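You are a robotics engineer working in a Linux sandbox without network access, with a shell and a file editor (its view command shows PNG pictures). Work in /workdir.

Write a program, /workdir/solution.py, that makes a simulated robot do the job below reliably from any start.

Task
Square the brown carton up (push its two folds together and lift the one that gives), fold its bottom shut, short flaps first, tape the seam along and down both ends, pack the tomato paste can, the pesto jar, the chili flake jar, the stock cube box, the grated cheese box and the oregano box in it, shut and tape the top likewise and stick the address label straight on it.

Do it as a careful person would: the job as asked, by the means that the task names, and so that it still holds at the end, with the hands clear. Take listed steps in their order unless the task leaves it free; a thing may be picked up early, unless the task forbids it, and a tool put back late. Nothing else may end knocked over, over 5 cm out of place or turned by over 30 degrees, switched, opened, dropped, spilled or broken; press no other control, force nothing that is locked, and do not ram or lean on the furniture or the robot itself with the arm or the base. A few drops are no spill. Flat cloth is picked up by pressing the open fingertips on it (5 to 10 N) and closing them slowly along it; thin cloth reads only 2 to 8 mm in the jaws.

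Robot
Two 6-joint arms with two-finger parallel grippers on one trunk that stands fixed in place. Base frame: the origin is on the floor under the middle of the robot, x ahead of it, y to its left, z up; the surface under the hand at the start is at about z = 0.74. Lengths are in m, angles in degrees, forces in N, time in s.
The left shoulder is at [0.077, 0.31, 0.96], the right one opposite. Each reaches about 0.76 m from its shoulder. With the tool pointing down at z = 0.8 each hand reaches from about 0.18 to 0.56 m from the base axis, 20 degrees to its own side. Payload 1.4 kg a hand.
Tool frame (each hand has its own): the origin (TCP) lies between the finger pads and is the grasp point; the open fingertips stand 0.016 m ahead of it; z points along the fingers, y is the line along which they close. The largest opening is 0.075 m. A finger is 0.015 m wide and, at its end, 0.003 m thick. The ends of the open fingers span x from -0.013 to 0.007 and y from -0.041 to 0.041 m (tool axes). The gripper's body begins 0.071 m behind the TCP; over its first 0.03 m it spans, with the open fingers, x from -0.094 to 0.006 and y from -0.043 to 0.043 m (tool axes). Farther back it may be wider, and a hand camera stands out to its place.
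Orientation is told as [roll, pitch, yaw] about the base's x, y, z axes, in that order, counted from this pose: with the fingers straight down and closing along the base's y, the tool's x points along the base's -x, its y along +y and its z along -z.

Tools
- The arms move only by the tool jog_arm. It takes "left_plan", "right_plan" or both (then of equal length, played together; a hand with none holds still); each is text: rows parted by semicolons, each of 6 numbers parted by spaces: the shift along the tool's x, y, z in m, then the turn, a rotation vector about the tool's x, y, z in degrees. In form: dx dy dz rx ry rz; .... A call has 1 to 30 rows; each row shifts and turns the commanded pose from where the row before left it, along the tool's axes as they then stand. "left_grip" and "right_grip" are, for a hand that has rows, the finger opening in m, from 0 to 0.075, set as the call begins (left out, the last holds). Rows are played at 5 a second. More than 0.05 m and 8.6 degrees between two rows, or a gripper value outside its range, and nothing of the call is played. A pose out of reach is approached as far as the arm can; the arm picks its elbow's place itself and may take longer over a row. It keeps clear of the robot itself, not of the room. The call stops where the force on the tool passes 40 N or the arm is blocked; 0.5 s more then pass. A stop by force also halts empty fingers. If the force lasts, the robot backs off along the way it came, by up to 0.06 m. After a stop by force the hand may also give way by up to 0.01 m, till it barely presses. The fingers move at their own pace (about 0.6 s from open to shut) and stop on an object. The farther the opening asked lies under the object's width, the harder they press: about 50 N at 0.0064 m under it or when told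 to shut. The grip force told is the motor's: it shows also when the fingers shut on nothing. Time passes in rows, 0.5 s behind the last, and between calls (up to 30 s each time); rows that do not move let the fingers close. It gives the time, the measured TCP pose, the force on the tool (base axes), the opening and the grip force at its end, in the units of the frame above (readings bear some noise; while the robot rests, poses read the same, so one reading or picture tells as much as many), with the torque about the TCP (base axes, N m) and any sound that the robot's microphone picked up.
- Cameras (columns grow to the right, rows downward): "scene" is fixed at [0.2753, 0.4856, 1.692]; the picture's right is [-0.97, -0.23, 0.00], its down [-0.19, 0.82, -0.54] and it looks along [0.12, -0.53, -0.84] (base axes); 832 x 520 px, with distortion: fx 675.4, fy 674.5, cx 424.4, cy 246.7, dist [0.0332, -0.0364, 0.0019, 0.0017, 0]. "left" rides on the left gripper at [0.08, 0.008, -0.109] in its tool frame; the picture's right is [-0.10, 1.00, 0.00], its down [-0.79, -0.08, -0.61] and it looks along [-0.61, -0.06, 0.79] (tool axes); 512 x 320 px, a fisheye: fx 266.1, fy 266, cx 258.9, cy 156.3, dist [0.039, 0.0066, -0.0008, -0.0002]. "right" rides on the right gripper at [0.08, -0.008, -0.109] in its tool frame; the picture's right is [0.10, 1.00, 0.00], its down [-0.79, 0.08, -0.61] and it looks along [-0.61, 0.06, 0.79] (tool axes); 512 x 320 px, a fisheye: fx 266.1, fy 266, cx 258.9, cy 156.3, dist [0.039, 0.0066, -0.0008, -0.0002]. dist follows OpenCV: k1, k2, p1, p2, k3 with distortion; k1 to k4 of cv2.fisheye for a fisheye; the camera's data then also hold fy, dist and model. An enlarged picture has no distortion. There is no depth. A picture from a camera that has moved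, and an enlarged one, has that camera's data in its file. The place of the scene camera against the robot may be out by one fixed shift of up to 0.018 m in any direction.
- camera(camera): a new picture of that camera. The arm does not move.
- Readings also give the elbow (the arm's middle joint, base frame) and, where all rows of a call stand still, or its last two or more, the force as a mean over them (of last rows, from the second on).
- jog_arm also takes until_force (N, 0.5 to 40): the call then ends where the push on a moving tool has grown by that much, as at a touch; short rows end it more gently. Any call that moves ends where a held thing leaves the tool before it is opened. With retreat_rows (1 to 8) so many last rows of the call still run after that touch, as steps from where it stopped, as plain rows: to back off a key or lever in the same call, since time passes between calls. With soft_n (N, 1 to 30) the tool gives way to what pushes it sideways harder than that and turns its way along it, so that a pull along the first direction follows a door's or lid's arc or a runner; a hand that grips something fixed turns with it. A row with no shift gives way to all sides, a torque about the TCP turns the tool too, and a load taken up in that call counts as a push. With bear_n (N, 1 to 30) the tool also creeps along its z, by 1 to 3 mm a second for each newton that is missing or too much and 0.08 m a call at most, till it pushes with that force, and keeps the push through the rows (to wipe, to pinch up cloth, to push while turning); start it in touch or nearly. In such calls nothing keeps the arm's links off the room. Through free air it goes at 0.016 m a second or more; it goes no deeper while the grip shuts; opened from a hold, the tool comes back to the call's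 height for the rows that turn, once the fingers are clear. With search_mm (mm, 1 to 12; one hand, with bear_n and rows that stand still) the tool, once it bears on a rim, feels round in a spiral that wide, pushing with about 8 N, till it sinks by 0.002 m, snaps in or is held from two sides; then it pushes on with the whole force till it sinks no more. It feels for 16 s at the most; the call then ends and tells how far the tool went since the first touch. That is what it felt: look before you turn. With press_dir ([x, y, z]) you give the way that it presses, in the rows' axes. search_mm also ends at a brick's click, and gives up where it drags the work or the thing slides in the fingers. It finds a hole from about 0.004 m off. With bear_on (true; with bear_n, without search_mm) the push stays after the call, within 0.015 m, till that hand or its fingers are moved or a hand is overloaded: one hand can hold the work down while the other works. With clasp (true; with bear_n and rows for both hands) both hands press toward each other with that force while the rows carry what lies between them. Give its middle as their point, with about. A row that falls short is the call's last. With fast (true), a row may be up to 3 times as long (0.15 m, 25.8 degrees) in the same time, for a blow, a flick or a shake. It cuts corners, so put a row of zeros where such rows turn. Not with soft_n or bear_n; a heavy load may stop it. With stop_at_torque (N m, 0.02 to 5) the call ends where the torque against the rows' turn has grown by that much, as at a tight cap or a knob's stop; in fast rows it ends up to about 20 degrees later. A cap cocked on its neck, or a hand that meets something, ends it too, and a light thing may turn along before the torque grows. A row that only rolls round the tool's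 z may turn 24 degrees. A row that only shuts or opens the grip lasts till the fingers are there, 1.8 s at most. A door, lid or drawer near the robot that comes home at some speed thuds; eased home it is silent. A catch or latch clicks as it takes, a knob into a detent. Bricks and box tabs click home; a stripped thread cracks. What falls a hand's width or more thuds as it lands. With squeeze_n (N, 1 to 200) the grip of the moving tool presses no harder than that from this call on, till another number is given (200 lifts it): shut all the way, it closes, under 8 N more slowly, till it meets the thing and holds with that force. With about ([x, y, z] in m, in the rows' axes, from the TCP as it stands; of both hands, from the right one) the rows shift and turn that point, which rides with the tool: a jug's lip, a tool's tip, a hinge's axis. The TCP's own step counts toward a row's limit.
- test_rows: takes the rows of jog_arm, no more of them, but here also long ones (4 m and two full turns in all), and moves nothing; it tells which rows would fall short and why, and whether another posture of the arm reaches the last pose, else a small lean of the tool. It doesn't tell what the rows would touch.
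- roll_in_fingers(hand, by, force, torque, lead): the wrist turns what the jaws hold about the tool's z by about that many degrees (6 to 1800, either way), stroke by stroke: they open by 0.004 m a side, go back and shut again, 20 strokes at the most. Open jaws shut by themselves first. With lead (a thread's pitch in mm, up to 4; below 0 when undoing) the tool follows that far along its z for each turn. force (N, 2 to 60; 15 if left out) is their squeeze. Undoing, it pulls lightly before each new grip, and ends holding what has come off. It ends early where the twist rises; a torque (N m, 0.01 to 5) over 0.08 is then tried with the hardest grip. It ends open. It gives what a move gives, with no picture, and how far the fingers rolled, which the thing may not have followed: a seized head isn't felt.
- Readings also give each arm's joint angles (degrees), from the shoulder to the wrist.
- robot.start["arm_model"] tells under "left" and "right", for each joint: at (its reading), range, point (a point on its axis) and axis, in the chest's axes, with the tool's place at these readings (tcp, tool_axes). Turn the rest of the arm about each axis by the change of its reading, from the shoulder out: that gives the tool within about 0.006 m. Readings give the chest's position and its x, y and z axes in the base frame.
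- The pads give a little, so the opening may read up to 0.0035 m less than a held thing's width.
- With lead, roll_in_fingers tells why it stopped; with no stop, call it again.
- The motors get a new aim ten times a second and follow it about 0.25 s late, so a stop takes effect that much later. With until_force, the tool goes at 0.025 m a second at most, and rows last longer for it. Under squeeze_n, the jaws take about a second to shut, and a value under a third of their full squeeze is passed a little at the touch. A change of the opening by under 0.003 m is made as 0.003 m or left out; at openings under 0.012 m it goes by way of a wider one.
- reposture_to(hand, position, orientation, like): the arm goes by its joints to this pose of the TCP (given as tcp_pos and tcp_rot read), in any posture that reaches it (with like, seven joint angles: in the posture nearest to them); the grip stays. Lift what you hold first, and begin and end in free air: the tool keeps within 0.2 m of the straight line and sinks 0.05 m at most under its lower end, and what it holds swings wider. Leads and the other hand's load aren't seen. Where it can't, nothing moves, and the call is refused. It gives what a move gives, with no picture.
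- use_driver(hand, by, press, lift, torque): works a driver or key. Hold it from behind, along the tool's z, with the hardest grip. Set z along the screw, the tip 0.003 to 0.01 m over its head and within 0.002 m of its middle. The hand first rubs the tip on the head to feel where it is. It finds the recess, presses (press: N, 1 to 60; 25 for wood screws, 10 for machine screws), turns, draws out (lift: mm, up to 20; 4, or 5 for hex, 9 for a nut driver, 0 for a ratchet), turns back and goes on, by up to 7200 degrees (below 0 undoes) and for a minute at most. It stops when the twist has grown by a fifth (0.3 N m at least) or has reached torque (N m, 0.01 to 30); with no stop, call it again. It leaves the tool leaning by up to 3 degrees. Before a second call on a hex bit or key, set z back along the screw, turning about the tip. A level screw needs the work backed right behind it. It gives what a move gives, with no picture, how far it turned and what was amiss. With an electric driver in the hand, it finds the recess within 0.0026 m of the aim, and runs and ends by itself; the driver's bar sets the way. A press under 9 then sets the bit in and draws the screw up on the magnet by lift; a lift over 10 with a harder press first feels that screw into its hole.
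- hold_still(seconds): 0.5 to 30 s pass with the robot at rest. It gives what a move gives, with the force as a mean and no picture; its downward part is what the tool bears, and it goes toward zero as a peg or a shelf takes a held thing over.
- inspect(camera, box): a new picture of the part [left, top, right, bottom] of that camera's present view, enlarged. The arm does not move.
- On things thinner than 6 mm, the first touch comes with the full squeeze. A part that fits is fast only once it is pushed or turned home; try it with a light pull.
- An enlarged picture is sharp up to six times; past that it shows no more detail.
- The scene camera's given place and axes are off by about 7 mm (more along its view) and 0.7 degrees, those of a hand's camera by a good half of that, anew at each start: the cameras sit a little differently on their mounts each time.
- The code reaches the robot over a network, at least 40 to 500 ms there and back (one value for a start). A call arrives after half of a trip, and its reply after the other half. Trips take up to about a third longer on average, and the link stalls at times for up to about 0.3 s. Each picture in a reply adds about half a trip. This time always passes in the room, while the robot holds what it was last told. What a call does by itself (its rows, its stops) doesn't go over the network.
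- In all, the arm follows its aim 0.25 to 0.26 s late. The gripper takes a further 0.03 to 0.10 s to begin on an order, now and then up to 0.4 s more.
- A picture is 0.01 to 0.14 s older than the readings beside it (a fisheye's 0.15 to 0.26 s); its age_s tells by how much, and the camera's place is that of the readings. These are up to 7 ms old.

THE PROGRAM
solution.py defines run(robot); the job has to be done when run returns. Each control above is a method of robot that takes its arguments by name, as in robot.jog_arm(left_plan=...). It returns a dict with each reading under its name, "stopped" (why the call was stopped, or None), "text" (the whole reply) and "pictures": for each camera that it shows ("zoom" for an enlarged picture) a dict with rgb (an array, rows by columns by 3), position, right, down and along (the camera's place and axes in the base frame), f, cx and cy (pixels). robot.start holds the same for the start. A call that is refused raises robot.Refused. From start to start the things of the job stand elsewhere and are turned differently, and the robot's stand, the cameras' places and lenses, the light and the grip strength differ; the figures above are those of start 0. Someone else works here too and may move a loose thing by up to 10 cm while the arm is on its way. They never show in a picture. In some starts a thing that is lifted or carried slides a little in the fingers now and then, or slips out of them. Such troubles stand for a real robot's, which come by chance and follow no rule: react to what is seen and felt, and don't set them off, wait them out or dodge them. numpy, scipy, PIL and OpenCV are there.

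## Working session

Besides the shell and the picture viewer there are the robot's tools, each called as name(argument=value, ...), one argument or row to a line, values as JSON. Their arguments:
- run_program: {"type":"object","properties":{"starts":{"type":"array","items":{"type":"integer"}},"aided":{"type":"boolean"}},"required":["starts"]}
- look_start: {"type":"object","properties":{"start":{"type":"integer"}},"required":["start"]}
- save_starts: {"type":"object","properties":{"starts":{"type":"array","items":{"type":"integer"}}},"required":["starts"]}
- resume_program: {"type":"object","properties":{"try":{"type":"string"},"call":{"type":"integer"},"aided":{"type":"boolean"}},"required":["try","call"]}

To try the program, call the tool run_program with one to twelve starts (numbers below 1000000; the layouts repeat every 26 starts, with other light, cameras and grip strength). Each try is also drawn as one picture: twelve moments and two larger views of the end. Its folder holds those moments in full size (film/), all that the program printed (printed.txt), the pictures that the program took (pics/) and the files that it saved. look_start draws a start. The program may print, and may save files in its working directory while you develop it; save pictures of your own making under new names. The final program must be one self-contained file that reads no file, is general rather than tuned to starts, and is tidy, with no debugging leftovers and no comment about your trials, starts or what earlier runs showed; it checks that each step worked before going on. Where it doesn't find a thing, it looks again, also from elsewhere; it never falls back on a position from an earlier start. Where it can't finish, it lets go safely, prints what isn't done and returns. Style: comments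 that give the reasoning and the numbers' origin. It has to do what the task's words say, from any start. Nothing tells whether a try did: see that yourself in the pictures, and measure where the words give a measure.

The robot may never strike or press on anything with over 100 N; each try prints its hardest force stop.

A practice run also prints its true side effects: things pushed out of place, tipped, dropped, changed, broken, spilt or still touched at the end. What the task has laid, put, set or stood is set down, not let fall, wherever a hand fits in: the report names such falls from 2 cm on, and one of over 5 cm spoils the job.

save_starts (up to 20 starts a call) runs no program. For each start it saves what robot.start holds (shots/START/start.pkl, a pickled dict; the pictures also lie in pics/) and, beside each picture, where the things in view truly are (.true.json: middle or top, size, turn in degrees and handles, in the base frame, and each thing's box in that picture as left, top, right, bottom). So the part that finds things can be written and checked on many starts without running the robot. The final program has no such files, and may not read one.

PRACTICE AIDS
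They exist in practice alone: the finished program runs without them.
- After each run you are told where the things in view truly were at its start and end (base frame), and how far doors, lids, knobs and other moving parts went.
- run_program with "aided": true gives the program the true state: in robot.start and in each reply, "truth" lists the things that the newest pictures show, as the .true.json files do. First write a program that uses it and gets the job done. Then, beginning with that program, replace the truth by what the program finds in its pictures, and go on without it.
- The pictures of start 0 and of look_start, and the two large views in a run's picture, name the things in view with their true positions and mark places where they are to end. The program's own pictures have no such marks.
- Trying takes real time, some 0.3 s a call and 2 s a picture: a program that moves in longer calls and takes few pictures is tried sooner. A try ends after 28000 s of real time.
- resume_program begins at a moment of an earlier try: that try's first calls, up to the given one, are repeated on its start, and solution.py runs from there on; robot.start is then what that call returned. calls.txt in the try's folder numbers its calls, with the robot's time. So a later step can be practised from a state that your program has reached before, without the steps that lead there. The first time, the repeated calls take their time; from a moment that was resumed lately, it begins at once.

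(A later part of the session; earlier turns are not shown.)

```bash
cd /workdir && cat src/body.py src/bot.py
```

```text
OPEN = 0.075
TIP = vec(0.001, 0, 0.016)          # middle of the fingertips' end edge, tool frame


def finger_balls():
    """One finger as small balls (x, y outward from its pad, z, radius), measured on enlarged pictures."""
    balls = []
    for z in (0.0145, 0.008, 0.0, -0.008, -0.016, -0.024, -0.032, -0.04, -0.048):
        rear = np.interp(-z, (-0.016, 0.015, 0.03, 0.042), (-0.005, -0.04, -0.06, -0.095))
        thick = np.interp(-z, (-0.016, 0.045), (0.003, 0.024))
        for x in np.linspace(0.007, rear, int((0.007 - rear) / 0.009) + 2):
            radius = thick * np.interp(x, (rear, 0.007), (0.6, 1)) / 2
            balls.append((np.clip(x, rear + radius, 0.007 - radius), radius, z, radius))
    return np.array(balls)


FINGER = finger_balls()
# Rail plate, motor, the camera's stalk and the camera (tool frame).
PALM = np.array([(x, y, -0.067, 0.013) for x in np.linspace(-0.083, -0.005, 6) for y in np.linspace(-0.03, 0.03, 5)]
                + [(-0.044, 0, z, 0.032) for z in np.arange(-0.1, -0.17, -0.015)]
                + [(x, 0, -0.125, 0.007) for x in np.arange(-0.005, 0.07, 0.01)]
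                + [(0.08, 0, -0.115, 0.019)])
# Link number, place in the zero posture (y from the arm's plane) and radius; last the wrist motor's flat end.
LINKS = np.array([(1, 0.08, 0, 1.05, 0.05), (1, 0.08, 0, 1.14, 0.05), (2, 0.08, 0, 1.224, 0.055), (2, 0.14, 0, 1.28, 0.045),
                  (2, 0.2, 0, 1.284, 0.042), (2, 0.26, 0, 1.284, 0.042), (3, 0.325, 0, 1.284, 0.048), (3, 0.36, 0, 1.32, 0.035),
                  (4, 0.399, 0, 1.284, 0.036), (3, 0.399, 0, 1.325, 0.032), (3, 0.399, 0, 1.345, 0.032)]
                 + [(3, *(rot(Z, a) @ vec(0.021, 0, 0) + (0.399, 0, 1.365)), 0.012) for a in range(0, 360, 45)])


@functools.lru_cache(64)
def hand_balls(gap):
    fingers = [FINGER * [1, s, 1, 1] + [0, s * gap / 2, 0, 0] for s in (-1, 1)]
    return np.vstack(fingers + [PALM])


def arm_balls(hand, T, gap, load=None):
    """The arm with its tool at T as balls in the base frame; load is what it holds, in the tool frame."""
    frames = np.array(link_frames(hand, inverse(hand, T))[0])[LINKS[:, 0].astype(int)]
    places = np.einsum('nij,nj->ni', frames[:, :3, :3], LINKS[:, 1:4] + 0.3 * SIDE[hand] * Y) + frames[:, :3, 3]
    links = np.column_stack([places, LINKS[:, 4]])
    riding = hand_balls(gap) if load is None else np.vstack([hand_balls(gap), load])
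    return np.vstack([links, carried(riding, T)])


def box(centre, size, yaw=0.0):
    return pose(centre, rot(Z, yaw)), np.asarray(size, float) / 2


def gaps(balls, solids):
    """Distance of each ball (columns) from each solid (rows); negative where they overlap.

    A solid is (pose, half sizes): a box, or with no second size a cylinder about its z.
    """
    frames, half = np.array([T for T, _ in solids]), np.array([h for _, h in solids])
    d = np.abs((balls[None, :, :3] - frames[:, None, :3, 3]) @ frames[:, :3, :3])
    turned_ones = half[:, 1] == 0
    d[turned_ones, :, 0] = np.hypot(d[turned_ones, :, 0], d[turned_ones, :, 1])
    d[turned_ones, :, 1] = -1
    d -= half[:, None]
    return np.linalg.norm(np.maximum(d, 0), axis=2) + np.minimum(d.max(2), 0) - balls[:, 3]


def distances(balls, solids):
    return gaps(balls, solids).min(0)


def clearance(balls, solids):
    return gaps(balls, solids).min()


def skin(solid):
    """A solid's upright sides as balls without size."""
    T, half = solid
    ring = np.array([rot(Z, a)[:2, 0] for a in range(0, 360, 15)])
    ring = ring * half[0] if half[1] == 0 else ring / np.abs(ring).max(1, keepdims=True) * half[:2]
    return np.array([(*apply(T, (*p, z)), 0.0) for p in ring for z in (-half[2], 0, half[2])])


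def carried(balls, T):
    return np.column_stack([apply(T, balls[:, :3]), balls[:, 3]])


def apart(a, b):
    """Least distance between two sets of balls."""
    return (cdist(a[:, :3], b[:, :3]) - a[:, 3:] - b[:, 3]).min()


# The robot's shelf and the posts that its arms stand on, each with the margin that the robot itself keeps.
SHELF = box((-0.03, 0, 0.829), (0.396, 0.856, 0.078))
POSTS = [(pose((0.06, 0.3 * s, 0.935)), vec(0.072, 0, 0.076)) for s in SIDE.values()]


def body_room(balls):
    """How much nearer to its own body the robot would let an arm come."""
    return min(clearance(balls[2:], [SHELF]), clearance(balls[6:], POSTS), apart(balls[len(LINKS):], balls[:3]))


class Trouble(Exception):
    """A step did not work out; the message says what was seen or felt."""


STIFFNESS = vec(400, 400, 400, 12, 12, 12)      # N m per rad, command against reading
FLEX = vec(0, 0.05, 0.03, 0.5, 0.5, 0.3)        # degrees per N m, reading against the true joint
GIVE = np.degrees(1 / STIFFNESS) + FLEX
# What calibration may find: six joint offsets (degrees), then shift (m) and turn (degrees) of the
# shoulder and of the camera on the hand.  Means and spreads come from pictures of known things.
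ERROR_MEAN = vec(0, 0, 0, 0, 0, 0, 0.006, 0.002, -0.003, 0, -0.9, 0, 0, 0, 0, 0, 0, 0)
ERROR_SPREAD = vec(0.8, 0.8, 0.8, 2, 2, 2, 0.003, 0.003, 0.002, 0.4, 0.4, 0.1, 0.004, 0.004, 0.004, 0.4, 0.4, 0.4)
NO_FORCE = NO_SHIFT = np.zeros(3)


def small_pose(x):
    return pose(x[:3], from_rotvec(x[3:6]))


def read_pose(reply, hand):
    return pose(reply[hand + '_tcp_pos'], rpy_to_axes(reply[hand + '_tcp_rot']))


class Key:
    """A true tool pose, with the force the tool is to exert there at the point `at` (tool frame).

    Along `firm`, the normal of a surface that does not yield, that surface sets the place.
    """

    def __init__(self, T, force=NO_FORCE, at=TIP, firm=NO_FORCE):
        self.T, self.force, self.at, self.firm = T, np.asarray(force, float), np.asarray(at, float), firm

    def towards(self, other, s):
        """The way to another key, on which the point `at` goes straight."""
        R = blend(self.T, other.T, s)[:3, :3]
        point = (1 - s) * apply(self.T, other.at) + s * apply(other.T, other.at)
        return Key(pose(point - R @ other.at, R), self.force + s * (other.force - self.force), other.at)


class Arm:
    """Turns motor readings into true poses and wished poses into motor commands."""

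    def __init__(self, hand, start):
        self.hand, self.error = hand, ERROR_MEAN.copy()
        self.mount = inv(read_pose(start, hand)) @ View(start['pictures'][hand]).T
        self.q = self.aim = inverse(hand, read_pose(start, hand))
        self.gap = self.grip = OPEN
        self.load, self.weight = None, None     # what it holds: balls, and (newtons, place), tool frame
        self.goal = Key(self.tool())

    def shoulder(self, error):
        at = vec(0.06, 0.3 * SIDE[self.hand], 0.92)
        return pose(at) @ small_pose(error[6:12]) @ pose(-at)

    def bent(self):
        """The readings plus what the links yield to their weight and to the load the motors hold."""
        return self.q + FLEX * (weight_torques(self.hand, self.q) + STIFFNESS * np.radians(self.q - self.aim))

    def tool(self, q=None, error=None):
        error = self.error if error is None else error
        return self.shoulder(error) @ forward(self.hand, (self.bent() if q is None else q) + error[:6])

    def camera(self, q=None, error=None):
        error = self.error if error is None else error
        return self.tool(q, error) @ self.mount @ small_pose(error[12:])

    def command(self, key):
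        """Motor angles for a key: the soft joints are aimed beyond it by what the forces bend them."""
        q = inverse(self.hand, inv(self.shoulder(self.error)) @ key.T)
        torque = jacobian(self.hand, q, apply(key.T, key.at))[:3].T @ key.force
        if self.weight:
            torque += self.weight[0] * jacobian(self.hand, q, apply(key.T, self.weight[1]))[2]
        return q - self.error[:6] - FLEX * weight_torques(self.hand, q) + GIVE * torque

    def margin(self, key):
        """Degrees left to the arm's limits; each 2 mm left to the robot's body count as one."""
        q = self.command(key if isinstance(key, Key) else Key(key))
        margin = joint_margin(q)
        return margin if margin < 0 else min(margin, 500 * body_room(arm_balls(self.hand, forward(self.hand, q), 0.04)) + 1)

    def miss(self, key=None):
        """Where the tool's point is, counted from where the key wants it."""
        key = key or self.goal
        return apply(self.tool(), key.at) - apply(key.T, key.at)

    def holds(self, width):
        """Whether the fingers stand on something that wide; the pads give by up to 3.5 mm."""
        return -0.005 < self.gap - width < 0.003

    def balls(self, T=None, gap=None):
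        return arm_balls(self.hand, self.goal.T if T is None else T, self.gap if gap is None else gap, self.load)


class Bot:
    """Both arms: moves given as true poses, and pictures with their true cameras."""

    def __init__(self, robot):
        self.robot, self.reply = robot, robot.start
        self.arms = {h: Arm(h, robot.start) for h in HANDS}
        self.scene_error = np.zeros(6)

    def call(self, name, **arguments):
        reply = getattr(self.robot, name)(**arguments)
        if 'left_tcp_pos' in reply:
            self.reply = reply
            for hand, arm in self.arms.items():
                arm.q, arm.gap = inverse(hand, read_pose(reply, hand)), reply[hand + '_finger_gap']
        return reply

    def picture(self, camera, reply=None):
        view = View((reply or self.call('camera', camera=camera))['pictures'][camera])
        view.hand = camera if camera in HANDS else None
        if view.hand:
            view.q = self.arms[camera].bent()
            view.T = self.arms[camera].camera()
        else:
            view.told = view.T
            view.T = view.told @ small_pose(self.scene_error)
        view.hide(np.vstack([arm.balls(arm.tool()) for arm in self.arms.values()]))
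        return view

    def play(self, aims, grips=None, **options):
        """Send motor angles, one set a row; returns why the arms stopped, or None."""
        for hand, grip in (grips or {}).items():
            self.arms[hand].grip = grip
            options[hand + '_grip'] = grip
        for first in range(0, max(map(len, aims.values())), 30):
            for hand, rows in aims.items():
                poses = [forward(hand, q) for q in [self.arms[hand].aim] + rows[first:first + 30]]
                steps = [inv(a) @ b for a, b in zip(poses, poses[1:])]
                options[hand + '_plan'] = ';'.join('%.6f %.6f %.6f %.4f %.4f %.4f' % (*D[:3, 3], *rotvec(D[:3, :3]))
                                                   for D in steps)
            stopped = self.call('jog_arm', **options)['stopped']
            for hand, rows in aims.items():
                arm = self.arms[hand]
                arm.aim = arm.q if stopped else rows[first:first + 30][-1]
                if stopped:
                    arm.goal = Key(arm.tool())
            if stopped:
                return stopped
        return None

    def follow(self, aims, grips=None, step=0.045, turn=8.0, rest=0, **options):
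        """Go through motor angles by the joints, in as many rows as step (m) and turn (degrees) ask."""
        count = max(map(len, aims.values()))
        ways = {h: [self.arms[h].aim] + q + [q[-1]] * (count - len(q)) for h, q in aims.items()}
        rows = {h: [] for h in ways}
        for i in range(count):
            n = 1
            while True:
                parts = {h: np.linspace(w[i], w[i + 1], n + 1) for h, w in ways.items()}
                worst = max(stride(forward(h, a), forward(h, b), step, turn)
                            for h, p in parts.items() for a, b in zip(p, p[1:]))
                if worst <= 1:
                    break
                n = max(n + 1, int(n * worst))
            for h in rows:
                rows[h] += list(parts[h][1:])
        return self.play({h: r + r[-1:] * rest for h, r in rows.items()}, grips, **options)

    def move(self, paths, grips=None, step=0.02, turn=6.0, rest=0, **options):
        """Go straight from key to key, both hands in step; raises Trouble if they are stopped."""
        count = max(map(len, paths.values()))
        keys = {h: [self.arms[h].goal] + [k if isinstance(k, Key) else Key(k) for k in p + p[-1:] * (count - len(p))]
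                for h, p in paths.items()}
        aims = {h: [] for h in keys}
        for i in range(count):
            n = math.ceil(max(max(stride(k[i].T, k[i + 1].T, step, turn),
                                  np.linalg.norm(k[i + 1].force - k[i].force) / 4, 1) for k in keys.values()) - 1e-6)
            for h, k in keys.items():
                for j in range(n):
                    key = k[i].towards(k[i + 1], (j + 1) / n)
                    if self.arms[h].margin(key) < 0.2:
                        raise Trouble('the %s hand cannot reach %s' % (h, np.round(key.T[:3, 3], 2)))
                    aims[h].append(self.arms[h].command(key))
        for h, k in keys.items():
            self.arms[h].goal = k[-1]
        stopped = self.follow(aims, grips, rest=rest, **options)
        if stopped:
            raise Trouble(stopped)

    def steer(self, paths, gain=0.8, limit=0.025, step=0.02):
        """Go key by key, and aim each beyond its place by what the ones before were missed.

        A newton more than reckoned bends a wrist by up to 5 mm at the fingertip; this takes it out again.
        """
        trims = {h: np.zeros(3) for h in paths}
        for keys in zip(*paths.values()):
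            self.move({h: [Key(shifted(k.T, trims[h]), k.force, k.at)] for h, k in zip(paths, keys)}, step=step)
            for hand, key in zip(paths, keys):
                miss = self.arms[hand].miss(key)
                if np.linalg.norm(miss) > 0.032:
                    raise Trouble('the %s hand is held up at %s' % (hand, np.round(apply(key.T, key.at), 2)))
                trim = trims[hand] - gain * miss
                trim -= key.firm * (key.firm @ trim)
                trims[hand] = trim * min(1.0, limit / (np.linalg.norm(trim) + 1e-9))
            trace('steer', self, paths, keys)

    def travel(self, goals, obstacles, grips=None, room=0.025, rest=0):
        """Go by the joints to far poses, round the obstacles and the other arm."""
        ways = {h: self.route(h, T, obstacles, room, (grips or {}).get(h)) for h, T in goals.items()}
        if len(goals) == 2 and not (all(ways.values()) and self.pass_each_other(ways)):
            for hand in sorted(goals, key=lambda h: ways[h] is None):
                self.travel({hand: goals[hand]}, obstacles, grips and {h: grips[h] for h in grips if h == hand}, room, rest)
            return
        for hand, way in ways.items():
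            if way is None:
                raise Trouble('no free way for the %s hand to %s' % (hand, np.round(goals[hand][:3, 3], 2)))
        for hand, T in goals.items():
            self.arms[hand].goal = Key(T)
        stopped = self.follow({h: [self.arms[h].command(Key(T)) for T in w[1:]] for h, w in ways.items()}, grips, rest=rest)
        if stopped:
            raise Trouble(stopped)

    def pass_each_other(self, ways):
        count = max(map(len, ways.values()))
        padded = {h: w + w[-1:] * (count - len(w)) for h, w in ways.items()}
        for i in range(count - 1):
            legs = [[self.arms[h].balls(T) for T in joint_leg(h, w[i], w[i + 1], 12)] for h, w in padded.items()]
            if min(apart(a, b) for a, b in zip(*legs)) < 0.02:
                return False
        return True

    def route(self, hand, goal, obstacles, room, grip=None):
        """Poses to pass through, or None.  Near its ends a way may be as tight as those ends are."""
        arm, other = self.arms[hand], self.arms[OTHER[hand]].balls()
        start, gap = arm.goal.T, max(arm.gap, grip or 0)
        if arm.margin(goal) < 0.5:
            return None

        def free(T):
            balls = arm.balls(T, gap)
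            return min(clearance(balls, obstacles), apart(balls, other) - 0.01, body_room(balls) + 0.015)

        ends = [(T[:3, 3], free(T)) for T in (start, goal)]

        def open_leg(A, B):
            return all(free(T) >= min([room] + [c - 0.002 + 0.15 * np.linalg.norm(T[:3, 3] - p) for p, c in ends])
                       for T in joint_leg(hand, A, B))

        rng = np.random.default_rng(0)
        trees = [[start]], [[goal]]
        for attempt in range(700):
            near, far = trees[attempt % 2], trees[1 - attempt % 2]
            if attempt:
                way = near[rng.integers(len(near))] if attempt > 120 else near[0]
                T = way[-1]
                shift = rng.normal(size=3) * 0.05 + rng.uniform(0, 0.12) * Z - rng.uniform(0, 0.06) * T[:3, 2]
                T = pose(T[:3, 3] + shift, from_rotvec(rng.normal(size=3) * 10 - rng.uniform(0, 20) * Y) @ T[:3, :3])
                if len(way) > 3 or arm.margin(T) < 3 or free(T) < room or not open_leg(way[-1], T):
                    continue
                near.append(way + [T])
            here = inverse(hand, near[-1][-1])
            for way in sorted(far, key=lambda w: len(w) * 30 + np.abs(inverse(hand, w[-1]) - here).max())[:5]:
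                if open_leg(near[-1][-1], way[-1]):
                    return (near[-1] + way[::-1])[::1 - 2 * (attempt % 2)]
        return None

    def wait(self, seconds):
        self.call('hold_still', seconds=seconds)


def stride(A, B, step, turn):
    """How many rows of that size lie between two poses."""
    D = inv(A) @ B
    return max(np.linalg.norm(D[:3, 3]) / step, np.linalg.norm(rotvec(D[:3, :3])) / turn)


def joint_leg(hand, A, B, count=None):
    qa, qb = inverse(hand, A), inverse(hand, B)
    count = count or int(max(np.abs(qb - qa) / vec(2.5, 2.5, 2.5, 4, 4, 8))) + 2
    return [forward(hand, q) for q in np.linspace(qa, qb, count)]
```

```bash
cd /workdir && cat src/see.py src/plan.py
```

```text
FLAT = 2.3                          # degrees the flat carton's walls stand open by themselves
APEXES = vec([0.007, -0.039, 0.016], [0.007, 0.039, 0.016])     # the open fingers' corners nearest the camera


def looking(arm, target, direction, distance, roll, above=14.0):
    """Tool pose whose camera sees the target `above` degrees over its axis, clear of the fingers.

    roll turns the picture; at 0 its lower edge is the one away from the robot.
    """
    d = unit(direction)
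    down = rot(d, roll) @ unit(X + Z - d * np.dot(X + Z, d))
    R = np.column_stack([np.cross(down, d), down, d]) @ rot(X, -above)
    return pose(np.asarray(target) - distance * d, R) @ inv(arm.mount)


def looks_at(arm, target, obstacles, distances, tilt=40, rolls=150, count=500):
    """Reachable, free poses that see the target from up to `tilt` degrees off the vertical."""
    rng, poses = np.random.default_rng(1), []
    for _ in range(count):
        direction = rot(Z, rng.uniform(0, 360)) @ rot(Y, tilt * math.sqrt(rng.uniform())) @ -Z
        T = looking(arm, target, direction, rng.uniform(*distances), rng.uniform(-rolls, rolls))
        if arm.margin(T) > 5 and clearance(arm.balls(T), obstacles) > 0.035:
            poses.append(T)
    return poses


def best_look(arm, target, direction, distance, obstacles, avoid):
    """The reachable, free pose that sees the target most nearly along that direction and from that far."""
    rng, best = np.random.default_rng(1), (-np.inf, None)
    for i in range(1200):
        d = unit(unit(direction) + rng.normal(size=3) * (0.1 + i / 2500))
        far, roll = distance * rng.uniform(0.8, 1.2), rng.uniform(-160, 160)
        merit = d @ unit(direction) - 0.4 * abs(far / distance - 1) - abs(roll) / 4000
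        if merit > best[0]:
            T = looking(arm, target, d, far, roll)
            if arm.margin(T) > 5 and clearance(arm.balls(T), obstacles) > 0.03 and apart(arm.balls(T), avoid) > 0.05:
                best = (merit, T)
    return best[1]


def spread_out(hand, poses, count):
    """Those of the poses that differ most in their joint angles, in an order that makes a short way."""
    q = np.array([inverse(hand, T) for T in poses]) * vec(2, 2, 1.5, 1, 1, 0.6)
    chosen = [int(np.argmin(np.linalg.norm(q - np.median(q, 0), axis=1)))]
    while len(chosen) < min(count, len(poses)):
        chosen.append(int(np.argmax(cdist(q, q[chosen]).min(1))))
    order = min(itertools.permutations(chosen), key=lambda o: np.abs(np.diff(q[list(o)], axis=0)).max(1).sum())
    return [poses[i] for i in order]


class Grid:
    """A level raster over the table, on which pictures are laid as if seen from straight above."""

    def __init__(self, low, high, cell):
        self.low, self.cell = np.asarray(low, float), cell
        self.xy = np.stack(np.meshgrid(*(np.arange(a, b, cell) for a, b in zip(low, high)), indexing='ij'), -1)

    def lay(self, view, height):
        """The colours at that height, and where the view shows them."""
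        pixels = view.project(np.dstack([self.xy, np.full(self.xy.shape[:2], height)]))
        return view.sample(pixels, view.smooth), view.visible(pixels)

    def match(self, image, template, angles):
        """Best score and x, y, angle of a template(x, y) laid over the image."""
        half = int(0.26 / self.cell)
        xy = np.stack(np.meshgrid(*[np.arange(-half, half + 1) * self.cell] * 2, indexing='ij'), -1)
        best = (-np.inf, None)
        for angle in angles:
            local = xy @ rot(Z, angle)[:2, :2]
            kernel = template(local[..., 0], local[..., 1]).astype(np.float32)
            score = cv2.filter2D(image.astype(np.float32), -1, kernel / np.abs(kernel).sum(), borderType=cv2.BORDER_CONSTANT)
            i = np.unravel_index(np.argmax(score), score.shape)
            if score[i] > best[0]:
                best = (score[i], vec(*self.xy[i], angle))
        return best


def warmth(colour):
    return np.log((colour[..., 0] + 8) / (colour[..., 2] + 8))


def rectangle(x, y, length, width):
    return (np.abs(x) < length / 2) & (np.abs(y) < width / 2)


def find_flat_carton(views):
    """Rough x, y, angle of the flat carton's front wall: the one big brown rectangle on the table."""
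    grid = Grid((0.15, -0.6), (0.8, 0.45), 0.005)
    votes, seen = 0.0, 0.0
    for view in views:
        colour, visible = grid.lay(view, TABLE + 0.008)
        votes, seen = votes + visible * np.where(warmth(colour) > 0.6, 1.0, -1.0), seen + visible
    size = HEIGHT + 2 * FLAP, LENGTH + WIDTH
    score, (x, y, angle) = grid.match(votes / np.maximum(seen, 1), lambda a, b: 2.0 * rectangle(a, b, *size)
                                      - rectangle(a, b, size[0] + 0.06, size[1] + 0.06), range(-48, 49, 3))
    if score < 0.5:
        raise Trouble('no flat carton in view')
    return vec(*(vec(x, y) + WIDTH / 2 * rot(Z, angle)[:2, 1]), angle)


def fingertips(views, guesses):
    """Pixels of the two open fingertips; they stay dark in all views while the background changes."""
    pale = np.max([v.smooth.max(2) for v in views], 0)
    tips = []
    for u, v in np.rint(guesses).astype(int):
        window = cv2.resize(pale[v - 30:v + 40, u - 34:u + 34], None, fx=4, fy=4)
        level = (np.percentile(window[-60:], 10) + np.median(window[:40])) / 2
        _, parts = cv2.connectedComponents((window < level).astype(np.uint8))
        rows, columns = np.nonzero(parts == np.bincount(parts[-1][parts[-1] > 0]).argmax())
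        tips.append((u - 34.4 + columns[rows < rows.min() + 20].mean() / 4, v - 30.5 + rows.min() / 4))
    return np.array(tips)


def calibrate(bot, views, place):
    """Fit both arms' errors and the flat carton's place to the hand cameras' views of its outline.

    The fingertips, seen in the same views, tie each camera to its fingers.
    """
    own = {h: [v for v in views if v.hand == h] for h in HANDS}
    tips = {h: fingertips(own[h], own[h][0].project(APEXES, bot.arms[h].mount)) for h in HANDS}

    def errors(x):
        return {LEFT: x[3:21], RIGHT: x[21:]}

    def model(x):
        return carton_panels(lying(*x[:3]), FLAT), [bot.arms[v.hand].camera(v.q, errors(x)[v.hand]) for v in views]

    def tip_misfit(x):
        return np.concatenate([(own[h][0].project(APEXES, bot.arms[h].mount @ small_pose(e[12:])) - tips[h]).ravel()
                               for h, e in errors(x).items()]) / 0.7

    # Each view is first placed by itself, for the readings may be six degrees out.
    panels, alone = carton_panels(lying(*place), FLAT), []
    for view in views:
        x, _, share = fit_outline([view], lambda x: (panels, [view.T @ small_pose(x)]), np.zeros(6),
                                  [0.012] * 3 + [3.0] * 3, (45, 20, 10, 5, 3))
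        if share[0] > 0.5:
            points = placed(panels, *outline(view, view.T @ small_pose(x), panels, 0.03)[:2])
            alone.append((view, points, view.project(points, view.T @ small_pose(x))))
    x0, sigma = np.r_[place, ERROR_MEAN, ERROR_MEAN], np.r_[0.03, 0.03, 5.0, ERROR_SPREAD, ERROR_SPREAD]

    def rough_misfit(u):
        x = x0 + sigma * u
        moved = lying(*x[:3]) @ inv(lying(*place))
        return np.concatenate([u, tip_misfit(x)] + [
            (v.project(apply(moved, points), bot.arms[v.hand].camera(v.q, errors(x)[v.hand])) - pixels).ravel() / 5
            for v, points, pixels in alone])

    x = x0 + sigma * least_squares(rough_misfit, np.zeros(len(x0)), loss='soft_l1', max_nfev=12).x
    x, _, shares = fit_outline(views, model, x0, sigma, (8, 4, 3), extra=tip_misfit, start=x)
    if min(np.median([s for s, v in zip(shares, views) if v.hand == h]) for h in HANDS) < 0.5:
        raise Trouble('the views of the flat carton do not fit together')
    for hand, error in errors(x).items():
        arm = bot.arms[hand]
        arm.error = error
        arm.goal = Key(arm.tool())
    for view in views:
        view.T = bot.arms[view.hand].camera(view.q)
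    return x[:3]


class Touch:
    """One moment of a fingertip's push: where, which way, the force, and how the things stand then."""

    def __init__(self, point, push, force, boxes, turn=np.eye(3)):
        self.point, self.push, self.force = np.asarray(point, float), unit(push), np.asarray(force, float)
        self.boxes, self.turn, self.avoid = boxes, turn, None


TIP_CORNERS = vec([0.007, 0.003, 0.016], [0.007, -0.003, 0.016], [-0.005, 0.003, 0.016], [-0.005, -0.003, 0.016])
# The corners of the rail plate, the back of the motor and the camera.
OUTERMOST = np.array([(x, y, -0.067, 0.013) for x in (-0.083, -0.005) for y in (-0.03, 0.03)] + [PALM[34], PALM[-1]])
ORIENTATIONS = Rotation.random(16000, random_state=0).as_matrix()


def key_at(point, R, at, force=NO_FORCE):
    return Key(pose(point - R @ at, R), force, at)


def fingertip_keys(arm, touches, obstacles, follow=(0.0,), slant=(0, 90), near=0.012):
    """Keys for the shut fingertips along the touches, and how good they are (1 is ample, under 0 fails).

    The hand may turn by a share (one of `follow`) of what the touched thing turns.  Of all orientations
    the one is taken that keeps farthest from joint limits, obstacles and the rest of the touched thing.
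    """
    probes = [touches[i] for i in sorted(set(np.rint(np.linspace(0, len(touches) - 1, 6)).astype(int)))]
    turns = {(t, share): from_rotvec(share * rotvec(t.turn)) for t in touches for share in follow}

    def keys(R, share, some):
        frames = [turns[t, share] @ R for t in some]
        at = TIP_CORNERS[np.argmax(TIP_CORNERS @ sum(F.T @ t.push for F, t in zip(frames, some)))]
        return [key_at(t.point, F, at, t.force) for F, t in zip(frames, some)]

    def posture(T, touch):
        angle = np.degrees(np.arccos(np.minimum(T[..., :3, 2] @ touch.push, 1)))
        return np.min([joint_margin(inverse(arm.hand, T)) / 14, 1 + (angle - slant[0]) / 10, 1 + (slant[1] - angle) / 20], 0)

    def fit(balls, touch):
        """The hand has to fit in a cone that stands on the contact, with a fifth of the distance to spare."""
        away = np.linalg.norm(balls[:, :3] - touch.point, axis=1)
        spare = np.where(away > near, distances(balls, touch.boxes) / np.minimum(away + 1e-9, 0.1) / 0.2, 2)
        return np.minimum(spare, (distances(balls, obstacles) - 0.004) / 0.02)

    def merit(R, share, floor):
        worst = 2.0
        for key, touch in zip(keys(R, share, probes), probes):
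            balls = arm.balls(key.T, 0.0)
            worst = min(worst, posture(key.T, touch), fit(balls[len(LINKS):], touch).min(),
                        clearance(balls[:len(LINKS)], touch.boxes + obstacles) / 0.03,
                        2.0 if touch.avoid is None else (apart(balls, touch.avoid) - 0.012) / 0.02)
            if worst <= floor:
                return worst
            worst = min(worst, arm.margin(key) / 10)
        return worst

    # All orientations are first sifted at once by the joints and by the hand's outermost points.
    pool = ORIENTATIONS[ORIENTATIONS[:, :, 2] @ probes[len(probes) // 2].push > 0.1]
    shares = np.arange(len(pool)) % len(follow)
    bound = np.full(len(pool), 2.0)
    for touch in probes:
        live = np.nonzero(bound > -0.5)[0]
        T = np.tile(np.eye(4), (len(live), 1, 1))
        T[:, :3, :3] = np.array([turns[touch, share] for share in follow])[shares[live]] @ pool[live]
        T[:, :3, 3] = touch.point - T[:, :3, :3] @ TIP
        bound[live] = np.minimum(bound[live], posture(T, touch))
        T, live = T[bound[live] > -0.5], live[bound[live] > -0.5]
        places = (OUTERMOST[:, :3] @ T[:, :3, :3].transpose(0, 2, 1) + T[:, None, :3, 3]).reshape(-1, 3)
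        balls = np.column_stack([places, np.tile(OUTERMOST[:, 3], len(live))])
        bound[live] = np.minimum(bound[live], fit(balls, touch).reshape(-1, len(OUTERMOST)).min(1))
    best = (-1.0, pool[0], follow[0])
    for i in np.argsort(-bound)[:400]:
        if bound[i] > best[0]:
            best = max(best, (merit(pool[i], follow[shares[i]], best[0]), pool[i], follow[shares[i]]), key=first)
    rng = np.random.default_rng(0)
    for spread in np.linspace(9, 1.5, 70 if best[0] > -0.6 else 0):
        R = from_rotvec(rng.normal(size=3) * spread) @ best[1]
        best = max(best, (merit(R, best[2], best[0]), R, best[2]), key=first)
    return keys(*best[1:], touches), best[0]


def first(items):
    return items[0]


def eased(key, shift=NO_FORCE):
    """The key without its force, and shifted."""
    return Key(shifted(key.T, shift), NO_FORCE, key.at)


def crowding(balls, solids):
    """Grows steeply as the balls near any of the solids: by 1 for each that they touch."""
    return np.exp(-np.maximum(gaps(balls, solids).min(1), -0.03) / 0.006).sum()


def strain(arm, T):
    """Likewise for the joint limits."""
    return 2 * math.exp(-max(arm.margin(T), -30) / 4)


def least(cost, limits):
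    """The step within the limits (either way) that costs least."""
    limits = np.asarray(limits, float)
    return limits * minimize(lambda u: math.log(cost(u * limits) + 0.01 * (1 + u @ u)), np.zeros(len(limits)), method='L-BFGS-B',
                             bounds=[(-1, 1)] * len(limits), options={'maxiter': 8, 'eps': 0.02}).x


def way_up(arm, T, gap, load, solids, rise):
    """Poses from T upward, 0.02 m apart, each swerving and turning a little to where there is most room."""
    way = [T]
    while way[-1][2, 3] < T[2, 3] + rise:
        def step(x):
            return pose(way[-1][:3, 3] + (x[0], x[1], 0.02), from_rotvec(x[2:]) @ way[-1][:3, :3])

        way.append(step(least(lambda x: crowding(arm_balls(arm.hand, step(x), gap, load), solids) + strain(arm, step(x)),
                              (0.01, 0.01, 6, 6, 6))))
    return way
```

```bash
cd /workdir && cat src/job.py
```

```text
HALF = vec(LENGTH / 2 + BOARD, WIDTH / 2 + BOARD, HEIGHT / 2 + BOARD / 2)     # of the shut carton, outside
REACH_OUT = HEIGHT / 2 + FLAP                                                 # middle to an open long flap's edge
BOTTOM, TOP = -1, 1
SHUT = {(wall, end): 90.0 for wall in WALLS for end in (BOTTOM, TOP)}
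SET = 0.6                           # share of a fold that a crease keeps
CREASE = 1.6                        # N m that a metre of crease takes to fold
TRUNK = [box((0.02, 0, 0.83), (0.25, 0.8, 0.05)), box((0.0, 0, 1.3), (0.06, 0.06, 0.9))]     # shelf and mast
TABLE_TOP = box((0.6, 0, TABLE - 0.02), (0.9, 2.0, 0.04))


def standing(x, y, phi, end_up):
    """Pose of the carton with that end up: on its open top flaps, or on its taped bottom."""
    height = REACH_OUT if end_up == BOTTOM else HALF[2]
    return pose([x, y, TABLE + height], rot(Z, phi) @ np.column_stack([Y, -end_up * X, end_up * Z]))


def heading(T):
    """Angle of the carton's length against the base's y."""
    return math.degrees(math.atan2(-T[0, 0], T[1, 0]))


def sideways(T):
    """The level directions along the carton to the robot's left, and across it away from the robot."""
    Q = rot(Z, heading(T))
    return Q[:, 1], Q[:, 0]


class Job:
    def __init__(self, robot):
        self.bot = Bot(robot)
        self.arms = self.bot.arms
        self.carton, self.shear, self.flaps = None, FLAT, {}
        self.things = {}            # name: box of everything else that stands on the table
        self.table_edge = None

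    def panels(self):
        return carton_panels(self.carton, self.shear, self.flaps)

    def around(self, *but):
        """All that the arms must keep clear of, except the carton and the things named."""
        return TRUNK + [TABLE_TOP] + [b for name, b in self.things.items() if name not in but]

    def travel(self, goals, grips=None, rest=0):
        self.bot.travel(goals, self.around() + self.panels(), grips, rest=rest)

    def park(self, *hands):
        self.travel({h: pose([0.3, 0.4 * SIDE[h], 1.06], rot(Z, 10 * SIDE[h]) @ rot(Y, -30) @ DOWN) for h in hands})

    # ---- looking round ----

    def survey(self):
        """Calibrate the arms on the flat carton."""
        bot = self.bot
        # Till things are found, keep over all that may stand on the table and short of the instruction card.
        unknown = TRUNK + [box((0.6, 0, 0.79), (0.9, 2.0, 0.1)), box((0.82, 0, 0.95), (0.4, 1.2, 0.4))]
        place = find_flat_carton([bot.picture(camera, bot.reply) for camera in ('scene', LEFT, RIGHT)])
        middle = apply(lying(*place), (-WIDTH / 2, -WIDTH / 2, 0))
        rest = {h: pose([0.3, 0.42 * SIDE[h], 1.06], rot(Z, 10 * SIDE[h]) @ rot(Y, -30) @ DOWN) for h in HANDS}
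        views = []
        bot.travel(rest, unknown, {h: OPEN for h in HANDS})
        for hand, arm in self.arms.items():
            poses = [T for T in looks_at(arm, middle, unknown, (0.27, 0.4))
                     if apart(arm.balls(T), self.arms[OTHER[hand]].balls()) > 0.05]
            for T in spread_out(hand, poses, 6):
                bot.travel({hand: T}, unknown, rest=2)
                views.append(bot.picture(hand))
            bot.travel({hand: rest[hand]}, unknown)
        self.carton = lying(*calibrate(bot, views, find_flat_carton(views)))
        return views

    # ---- squaring up ----

    def square_up(self, x, y):
        """Push the folds together, lift the right one, and crease the walls beyond square so that they stay."""
        bot = self.bot
        start = vec(*self.carton[:2, 3], heading(self.carton))
        # The left hand pushes with the back of its shut fingers; the right one, open, takes its fold
        # between the fingers, to push with the outer one and later to press on top with the inner one.
        at = {LEFT: vec(0.001, -0.003, 0.016), RIGHT: vec(0.001, -OPEN / 2, 0.016)}
        floor, felt = {h: TABLE for h in HANDS}, {h: 0.0 for h in HANDS}

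        def keys(place, angle, heights, out=0.0, force=0.0):
            Q, a = rot(Z, place[2]), math.radians(angle)
            u, middle = Q @ Y, vec(place[0], place[1], 0)
            lean = WIDTH * (Z * math.sin(a) - u * math.cos(a))
            points = {LEFT: middle + LENGTH / 2 * u, RIGHT: middle - LENGTH / 2 * u + lean - WIDTH * math.sin(math.radians(FLAT)) * Z}
            tilt = {LEFT: -20 - 0.5 * max(angle - 50, 0), RIGHT: 10}
            push = {LEFT: -u, RIGHT: unit(LENGTH * u - lean) if angle > 10 else u}
            return {h: key_at(points[h] + (SIDE[h] * out + felt[h]) * u + (floor[h] + heights[h]) * Z,
                              Q @ rot(X, tilt[h]) @ DOWN, at[h], force * push[h]) for h in HANDS}

        def go(*moments, **options):
            bot.move({h: [m[h] for m in moments] for h in HANDS}, **options)

        def level(height):
            return {h: height for h in HANDS}

        def tip(hand):
            return apply(self.arms[hand].tool(), at[hand])

        self.travel({h: k.T for h, k in keys(start, FLAT, level(0.05), 0.009).items()}, {LEFT: 0.0, RIGHT: OPEN})
        go(keys(start, FLAT, level(0.008), 0.009))
        go(keys(start, FLAT, level(-0.005), 0.009), step=0.004)
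        floor.update({h: tip(h)[2] for h in HANDS})
        print('floor', floor)
        # The right fold stands 7 to 14 mm over the table; a fingertip higher than 9 mm slips over it.
        for right, most in ((5.5, 15), (4, 19), (7, 22)):
            heights = {LEFT: 0.0005, RIGHT: right / 1000}
            # Force without contact would swing the soft wrists up and over the folds, so touch them first.
            go(keys(start, FLAT, heights, 0.009), keys(start, FLAT, heights, -0.01), step=0.004)
            for hand, key in keys(start, FLAT, heights).items():
                felt[hand] += (tip(hand) - apply(key.T, key.at)) @ key.T[:3, 1]
            go(*[keys(start, FLAT, heights, -0.008 * (1 - force / 8), force) for force in (2, 4, 6, 8)])
            span = np.linalg.norm(tip(LEFT) - tip(RIGHT))
            print(felt, span, self.told())
            rise = [keys(start, angle, heights, 0, force) for angle, force in
                    ((7.4, 8), (7.4, most), (10, most), (14, most - 3), (19, 10), (25, 8), (30, 7))]
            for k in rise:
                go(k, step=0.005)
                print(span - np.linalg.norm(tip(LEFT) - tip(RIGHT)), self.told())
            # At 30 degrees the folds are 13.5 mm nearer each other.
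            if span - np.linalg.norm(tip(LEFT) - tip(RIGHT)) > 0.007:
                break
            go(keys(start, FLAT, heights, 0, 7), keys(start, FLAT, heights), keys(start, FLAT, heights, 0.009), step=0.01)
        else:
            raise Trouble('neither fold gives')
        goal = vec(x, y, 0)
        go(*[keys(start + (goal - start) * np.clip((angle - 30) / 55, 0, 1), angle, heights, 0, 5)
             for angle in (40, 50, 60, 70, 80, 88)], step=0.015)
        print(self.told())
        self.carton, self.shear = lying(*goal), 90.0
        self.crease(9)

    def crease(self, seconds):
        """Shear the lying carton on to its creases' stop at 135 degrees and hold it there.

        Friction under the right hand's inner fingertip draws the upper wall along, so nothing has to
        hold the carton back.  The creases take a set with time: after nine seconds they spring back to square.
        """
        bot, arm = self.bot, self.arms[RIGHT]
        Q = rot(Z, heading(self.carton))
        u, at = Q @ Y, vec(0.001, OPEN / 2 + 0.0015, 0.016)
        top = apply(arm.tool(), at) * [1, 1, 0] + (TABLE + WIDTH + 2 * BOARD) * Z

        def key(angle, force, lift=0.0):
            a = math.radians(angle)
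            return key_at(top + WIDTH * ((math.sin(a) - 1) * Z - math.cos(a) * u) + lift * Z,
                          Q @ rot(X, max(0, 10 - 0.4 * (angle - 90))) @ DOWN, at, force)

        bot.move({RIGHT: [key(90, 3 * u, 0.006), key(90, 3 * u - 8 * Z)]}, step=0.005)
        left = self.arms[LEFT].goal
        bot.move({LEFT: [eased(left), eased(left, 0.012 * u + 0.02 * Z), eased(left, 0.02 * u + 0.09 * Z)]})
        self.park(LEFT)
        bot.move({RIGHT: [key(a, (3 * u - 8 * Z) * max(0, (130 - a) / 40) - 4 * Z * min(1, (a - 90) / 40))
                          for a in range(95, 141, 5)]})
        print(self.told())
        bot.wait(seconds)
        bot.move({RIGHT: [key(a, NO_FORCE, 0.004) for a in range(135, 89, -5)]})
        bot.move({RIGHT: [pose(arm.goal.T[:3, 3] + 0.03 * Z - 0.02 * u, Q @ rot(Y, -15) @ DOWN)]})
        print(self.told())

    # ---- turning and shifting the carton between the fingertips ----

    def clasp(self, poses, spot, squeeze=5.5, follow=(0.0, 0.3, 0.6)):
        """Take the end walls at `spot` (the carton's y, z) between the fingertips and lead it through the poses."""
        keys = {}
        for hand, arm in self.arms.items():
            touches = [Touch(apply(T, (SIDE[hand] * HALF[0], *spot)), -SIDE[hand] * T[:3, 0],
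                             -SIDE[hand] * squeeze * T[:3, 0], carton_panels(T, 90.0, self.flaps),
                             T[:3, :3] @ poses[0][:3, :3].T) for T in poses]
            keys[hand], merit = fingertip_keys(arm, touches, self.around(), follow, slant=(42, 90))
            print(hand, 'merit', merit, keys[hand][0].T[:3, 2], keys[hand][-1].T[:3, 2], keys[hand][0].at)
            if merit < 0:
                raise Trouble('the %s hand cannot follow the carton' % hand)
        out = {h: SIDE[h] * poses[0][:3, 0] for h in HANDS}
        self.travel({h: eased(keys[h][0], 0.016 * out[h]).T for h in HANDS}, {h: 0.0 for h in HANDS})
        # The walls lean by some millimetres, so close in till the two tips together lag behind their aims.
        for depth in np.arange(0.0, 0.035, 0.005):
            self.bot.move({h: [eased(keys[h][0], -depth * out[h])] for h in HANDS}, step=0.005)
            felt = {h: self.arms[h].miss(keys[h][0]) @ out[h] for h in HANDS}
            if sum(felt.values()) + 2 * depth > 0.007:
                break
        else:
            raise Trouble('the fingertips met no carton')
        print('felt', felt)
        keys = {h: [Key(shifted(k.T, felt[h] * SIDE[h] * T[:3, 0]), k.force, k.at) for k, T in zip(keys[h], poses)] for h in HANDS}
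        self.bot.move({h: keys[h][:1] for h in HANDS})
        for i in range(1, len(poses), self.chunk):
            self.bot.move({h: keys[h][i:i + self.chunk] for h in HANDS}, step=0.012, turn=4)
            print(self.told())
        self.carton = poses[-1]
        self.bot.move({h: [eased(keys[h][-1]), eased(keys[h][-1], 0.016 * SIDE[h] * poses[-1][:3, 0])] for h in HANDS}, step=0.008)

    def tumble(self, x, y, phi, back, up, squeeze=5.5):
        """Tip the carton a quarter turn away from the robot, so that it ends at x, y, turned to phi.

        The tips take it `back` and `up` from its middle.  As they rise, its weight turns it between
        them with its far lower edge trailing on the table; that edge swings through under the tips,
        and as they sink again it takes the carton the rest of the way.
        """
        T = self.carton
        u = T[:3, 0]
        ahead = np.cross(u, Z)
        corners = np.array([apply(F, half * s) for F, half in self.panels() for s in itertools.product((-1, 1), repeat=3)])
        edge = T[:3, 3] * [1, 1, 0] + TABLE * Z + ahead * ((corners - T[:3, 3]) @ ahead).max()
        spot = T[:3, 3] + up * Z - back * ahead
        over = math.degrees(math.atan2((edge - spot) @ ahead, spot[2] - TABLE))
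        held = apply(inv(T), spot)

        def landing(tilt):
            swung = turned(turned(T, u, 90, edge), Z, phi - heading(T), edge)
            return shifted(turned(turned(T, u, tilt, edge), Z, phi - heading(T), edge), vec(x, y, swung[2, 3]) - swung[:3, 3])

        swung = min(90.0, over + 27)
        goal = apply(landing(swung), held)
        poses = []
        for tilt in np.linspace(0, over, 9):
            share = np.clip((tilt - 5) / (over - 5), 0, 1)
            P = turned(turned(T, u, tilt, edge), Z, share * (phi - heading(T)), edge)
            poses.append(shifted(P, (spot + share * (goal - spot) - apply(P, held)) * [1, 1, 0] + 0.007 * share * Z))
        top = apply(poses[-1], held)
        poses += [shifted(landing(swung), top - goal)] + [landing(tilt) for tilt in np.linspace(swung, 90, 1 + int((95 - swung) / 6))]
        self.clasp(poses + [shifted(poses[-1], -0.002 * Z)], held[1:], squeeze)
        self.carton = poses[-1]

    # ---- folding ----

    def flap_touch(self, wall, end, angle, reach, force=0.0, along=0.0):
        """A push on the outside of a flap folded to that angle, `reach` from its crease."""
        boxes = carton_panels(self.carton, self.shear, {**self.flaps, (wall, end): angle})
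        F = boxes[3 * WALLS.index(wall) + (3 + end) // 2][0]
        push = end * F[:3, 1]
        return Touch(apply(F, (along, -end * BOARD / 2, reach - FLAP / 2)), push, force * push, boxes,
                     rot(F[:3, 0], -angle * end))

    def flap_pushes(self, wall, end, angles, aside=NO_FORCE, reach=0.066):
        """The touches that fold a flap through these angles, `aside` from its middle."""
        moments = CREASE * (LENGTH if wall in WALLS[::2] else WIDTH) * np.interp(angles - angles[0], (0, 10, 50), (0, 0.65, 1))
        touches = [self.flap_touch(wall, end, a, reach, m / reach) for a, m in zip(angles, moments)]
        for touch in touches:
            touch.point = touch.point + aside
        return touches

    def fold(self, walls, end, angle):
        """Fold two opposite flaps in to that angle and let them take a set.

        The carton slides, tips and shears at a fraction of the force that a flap needs, so both hands
        push at once, each on the middle of its flap.
        """
        bot = self.bot
        if self.flap_touch(walls[0], end, 0, 0).push[1] > 0:
            walls = walls[::-1]
        starts = [self.flaps.get((w, end), 0.0) for w in walls]
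        advance = (angle - min(starts)) * np.linspace(0, 1, 14) ** 1.25
        creases = [self.flap_touch(w, end, 0, 0).point for w in walls]
        fence = pose(np.mean(creases, 0) + 0.17 * Z, axes(Z, x=creases[1] - creases[0])), vec(0.001, 0.1, 0.15)
        keys, touches, back = {}, {}, {}
        for hand, wall, start in zip(HANDS, walls, starts):
            angles = np.minimum(start + advance, angle)
            touches[hand] = self.flap_pushes(wall, end, angles)
            keys[hand], merit = fingertip_keys(self.arms[hand], touches[hand], self.around() + [fence], (0, 0.3, 0.6), slant=(-20, 90), near=0.025)
            print(hand, 'merit', merit, keys[hand][0].T[:3, 2], keys[hand][-1].T[:3, 2])
            if merit < 0:
                raise Trouble('the %s hand cannot follow the %s flap' % (hand, wall))
            clear = np.argmax(angles > SET * angle - 12)
            back[hand] = [eased(k) for k in keys[hand][clear:][::-1]] + [eased(keys[hand][clear], -0.016 * touches[hand][clear].push)]
        self.travel({h: eased(keys[h][0], -0.016 * touches[h][0].push).T for h in HANDS}, {h: 0.0 for h in HANDS})
        bot.steer(keys)
        print(self.told())
        bot.wait(9)
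        self.flaps.update({(w, end): SET * angle for w in walls})
        bot.move(back)
```

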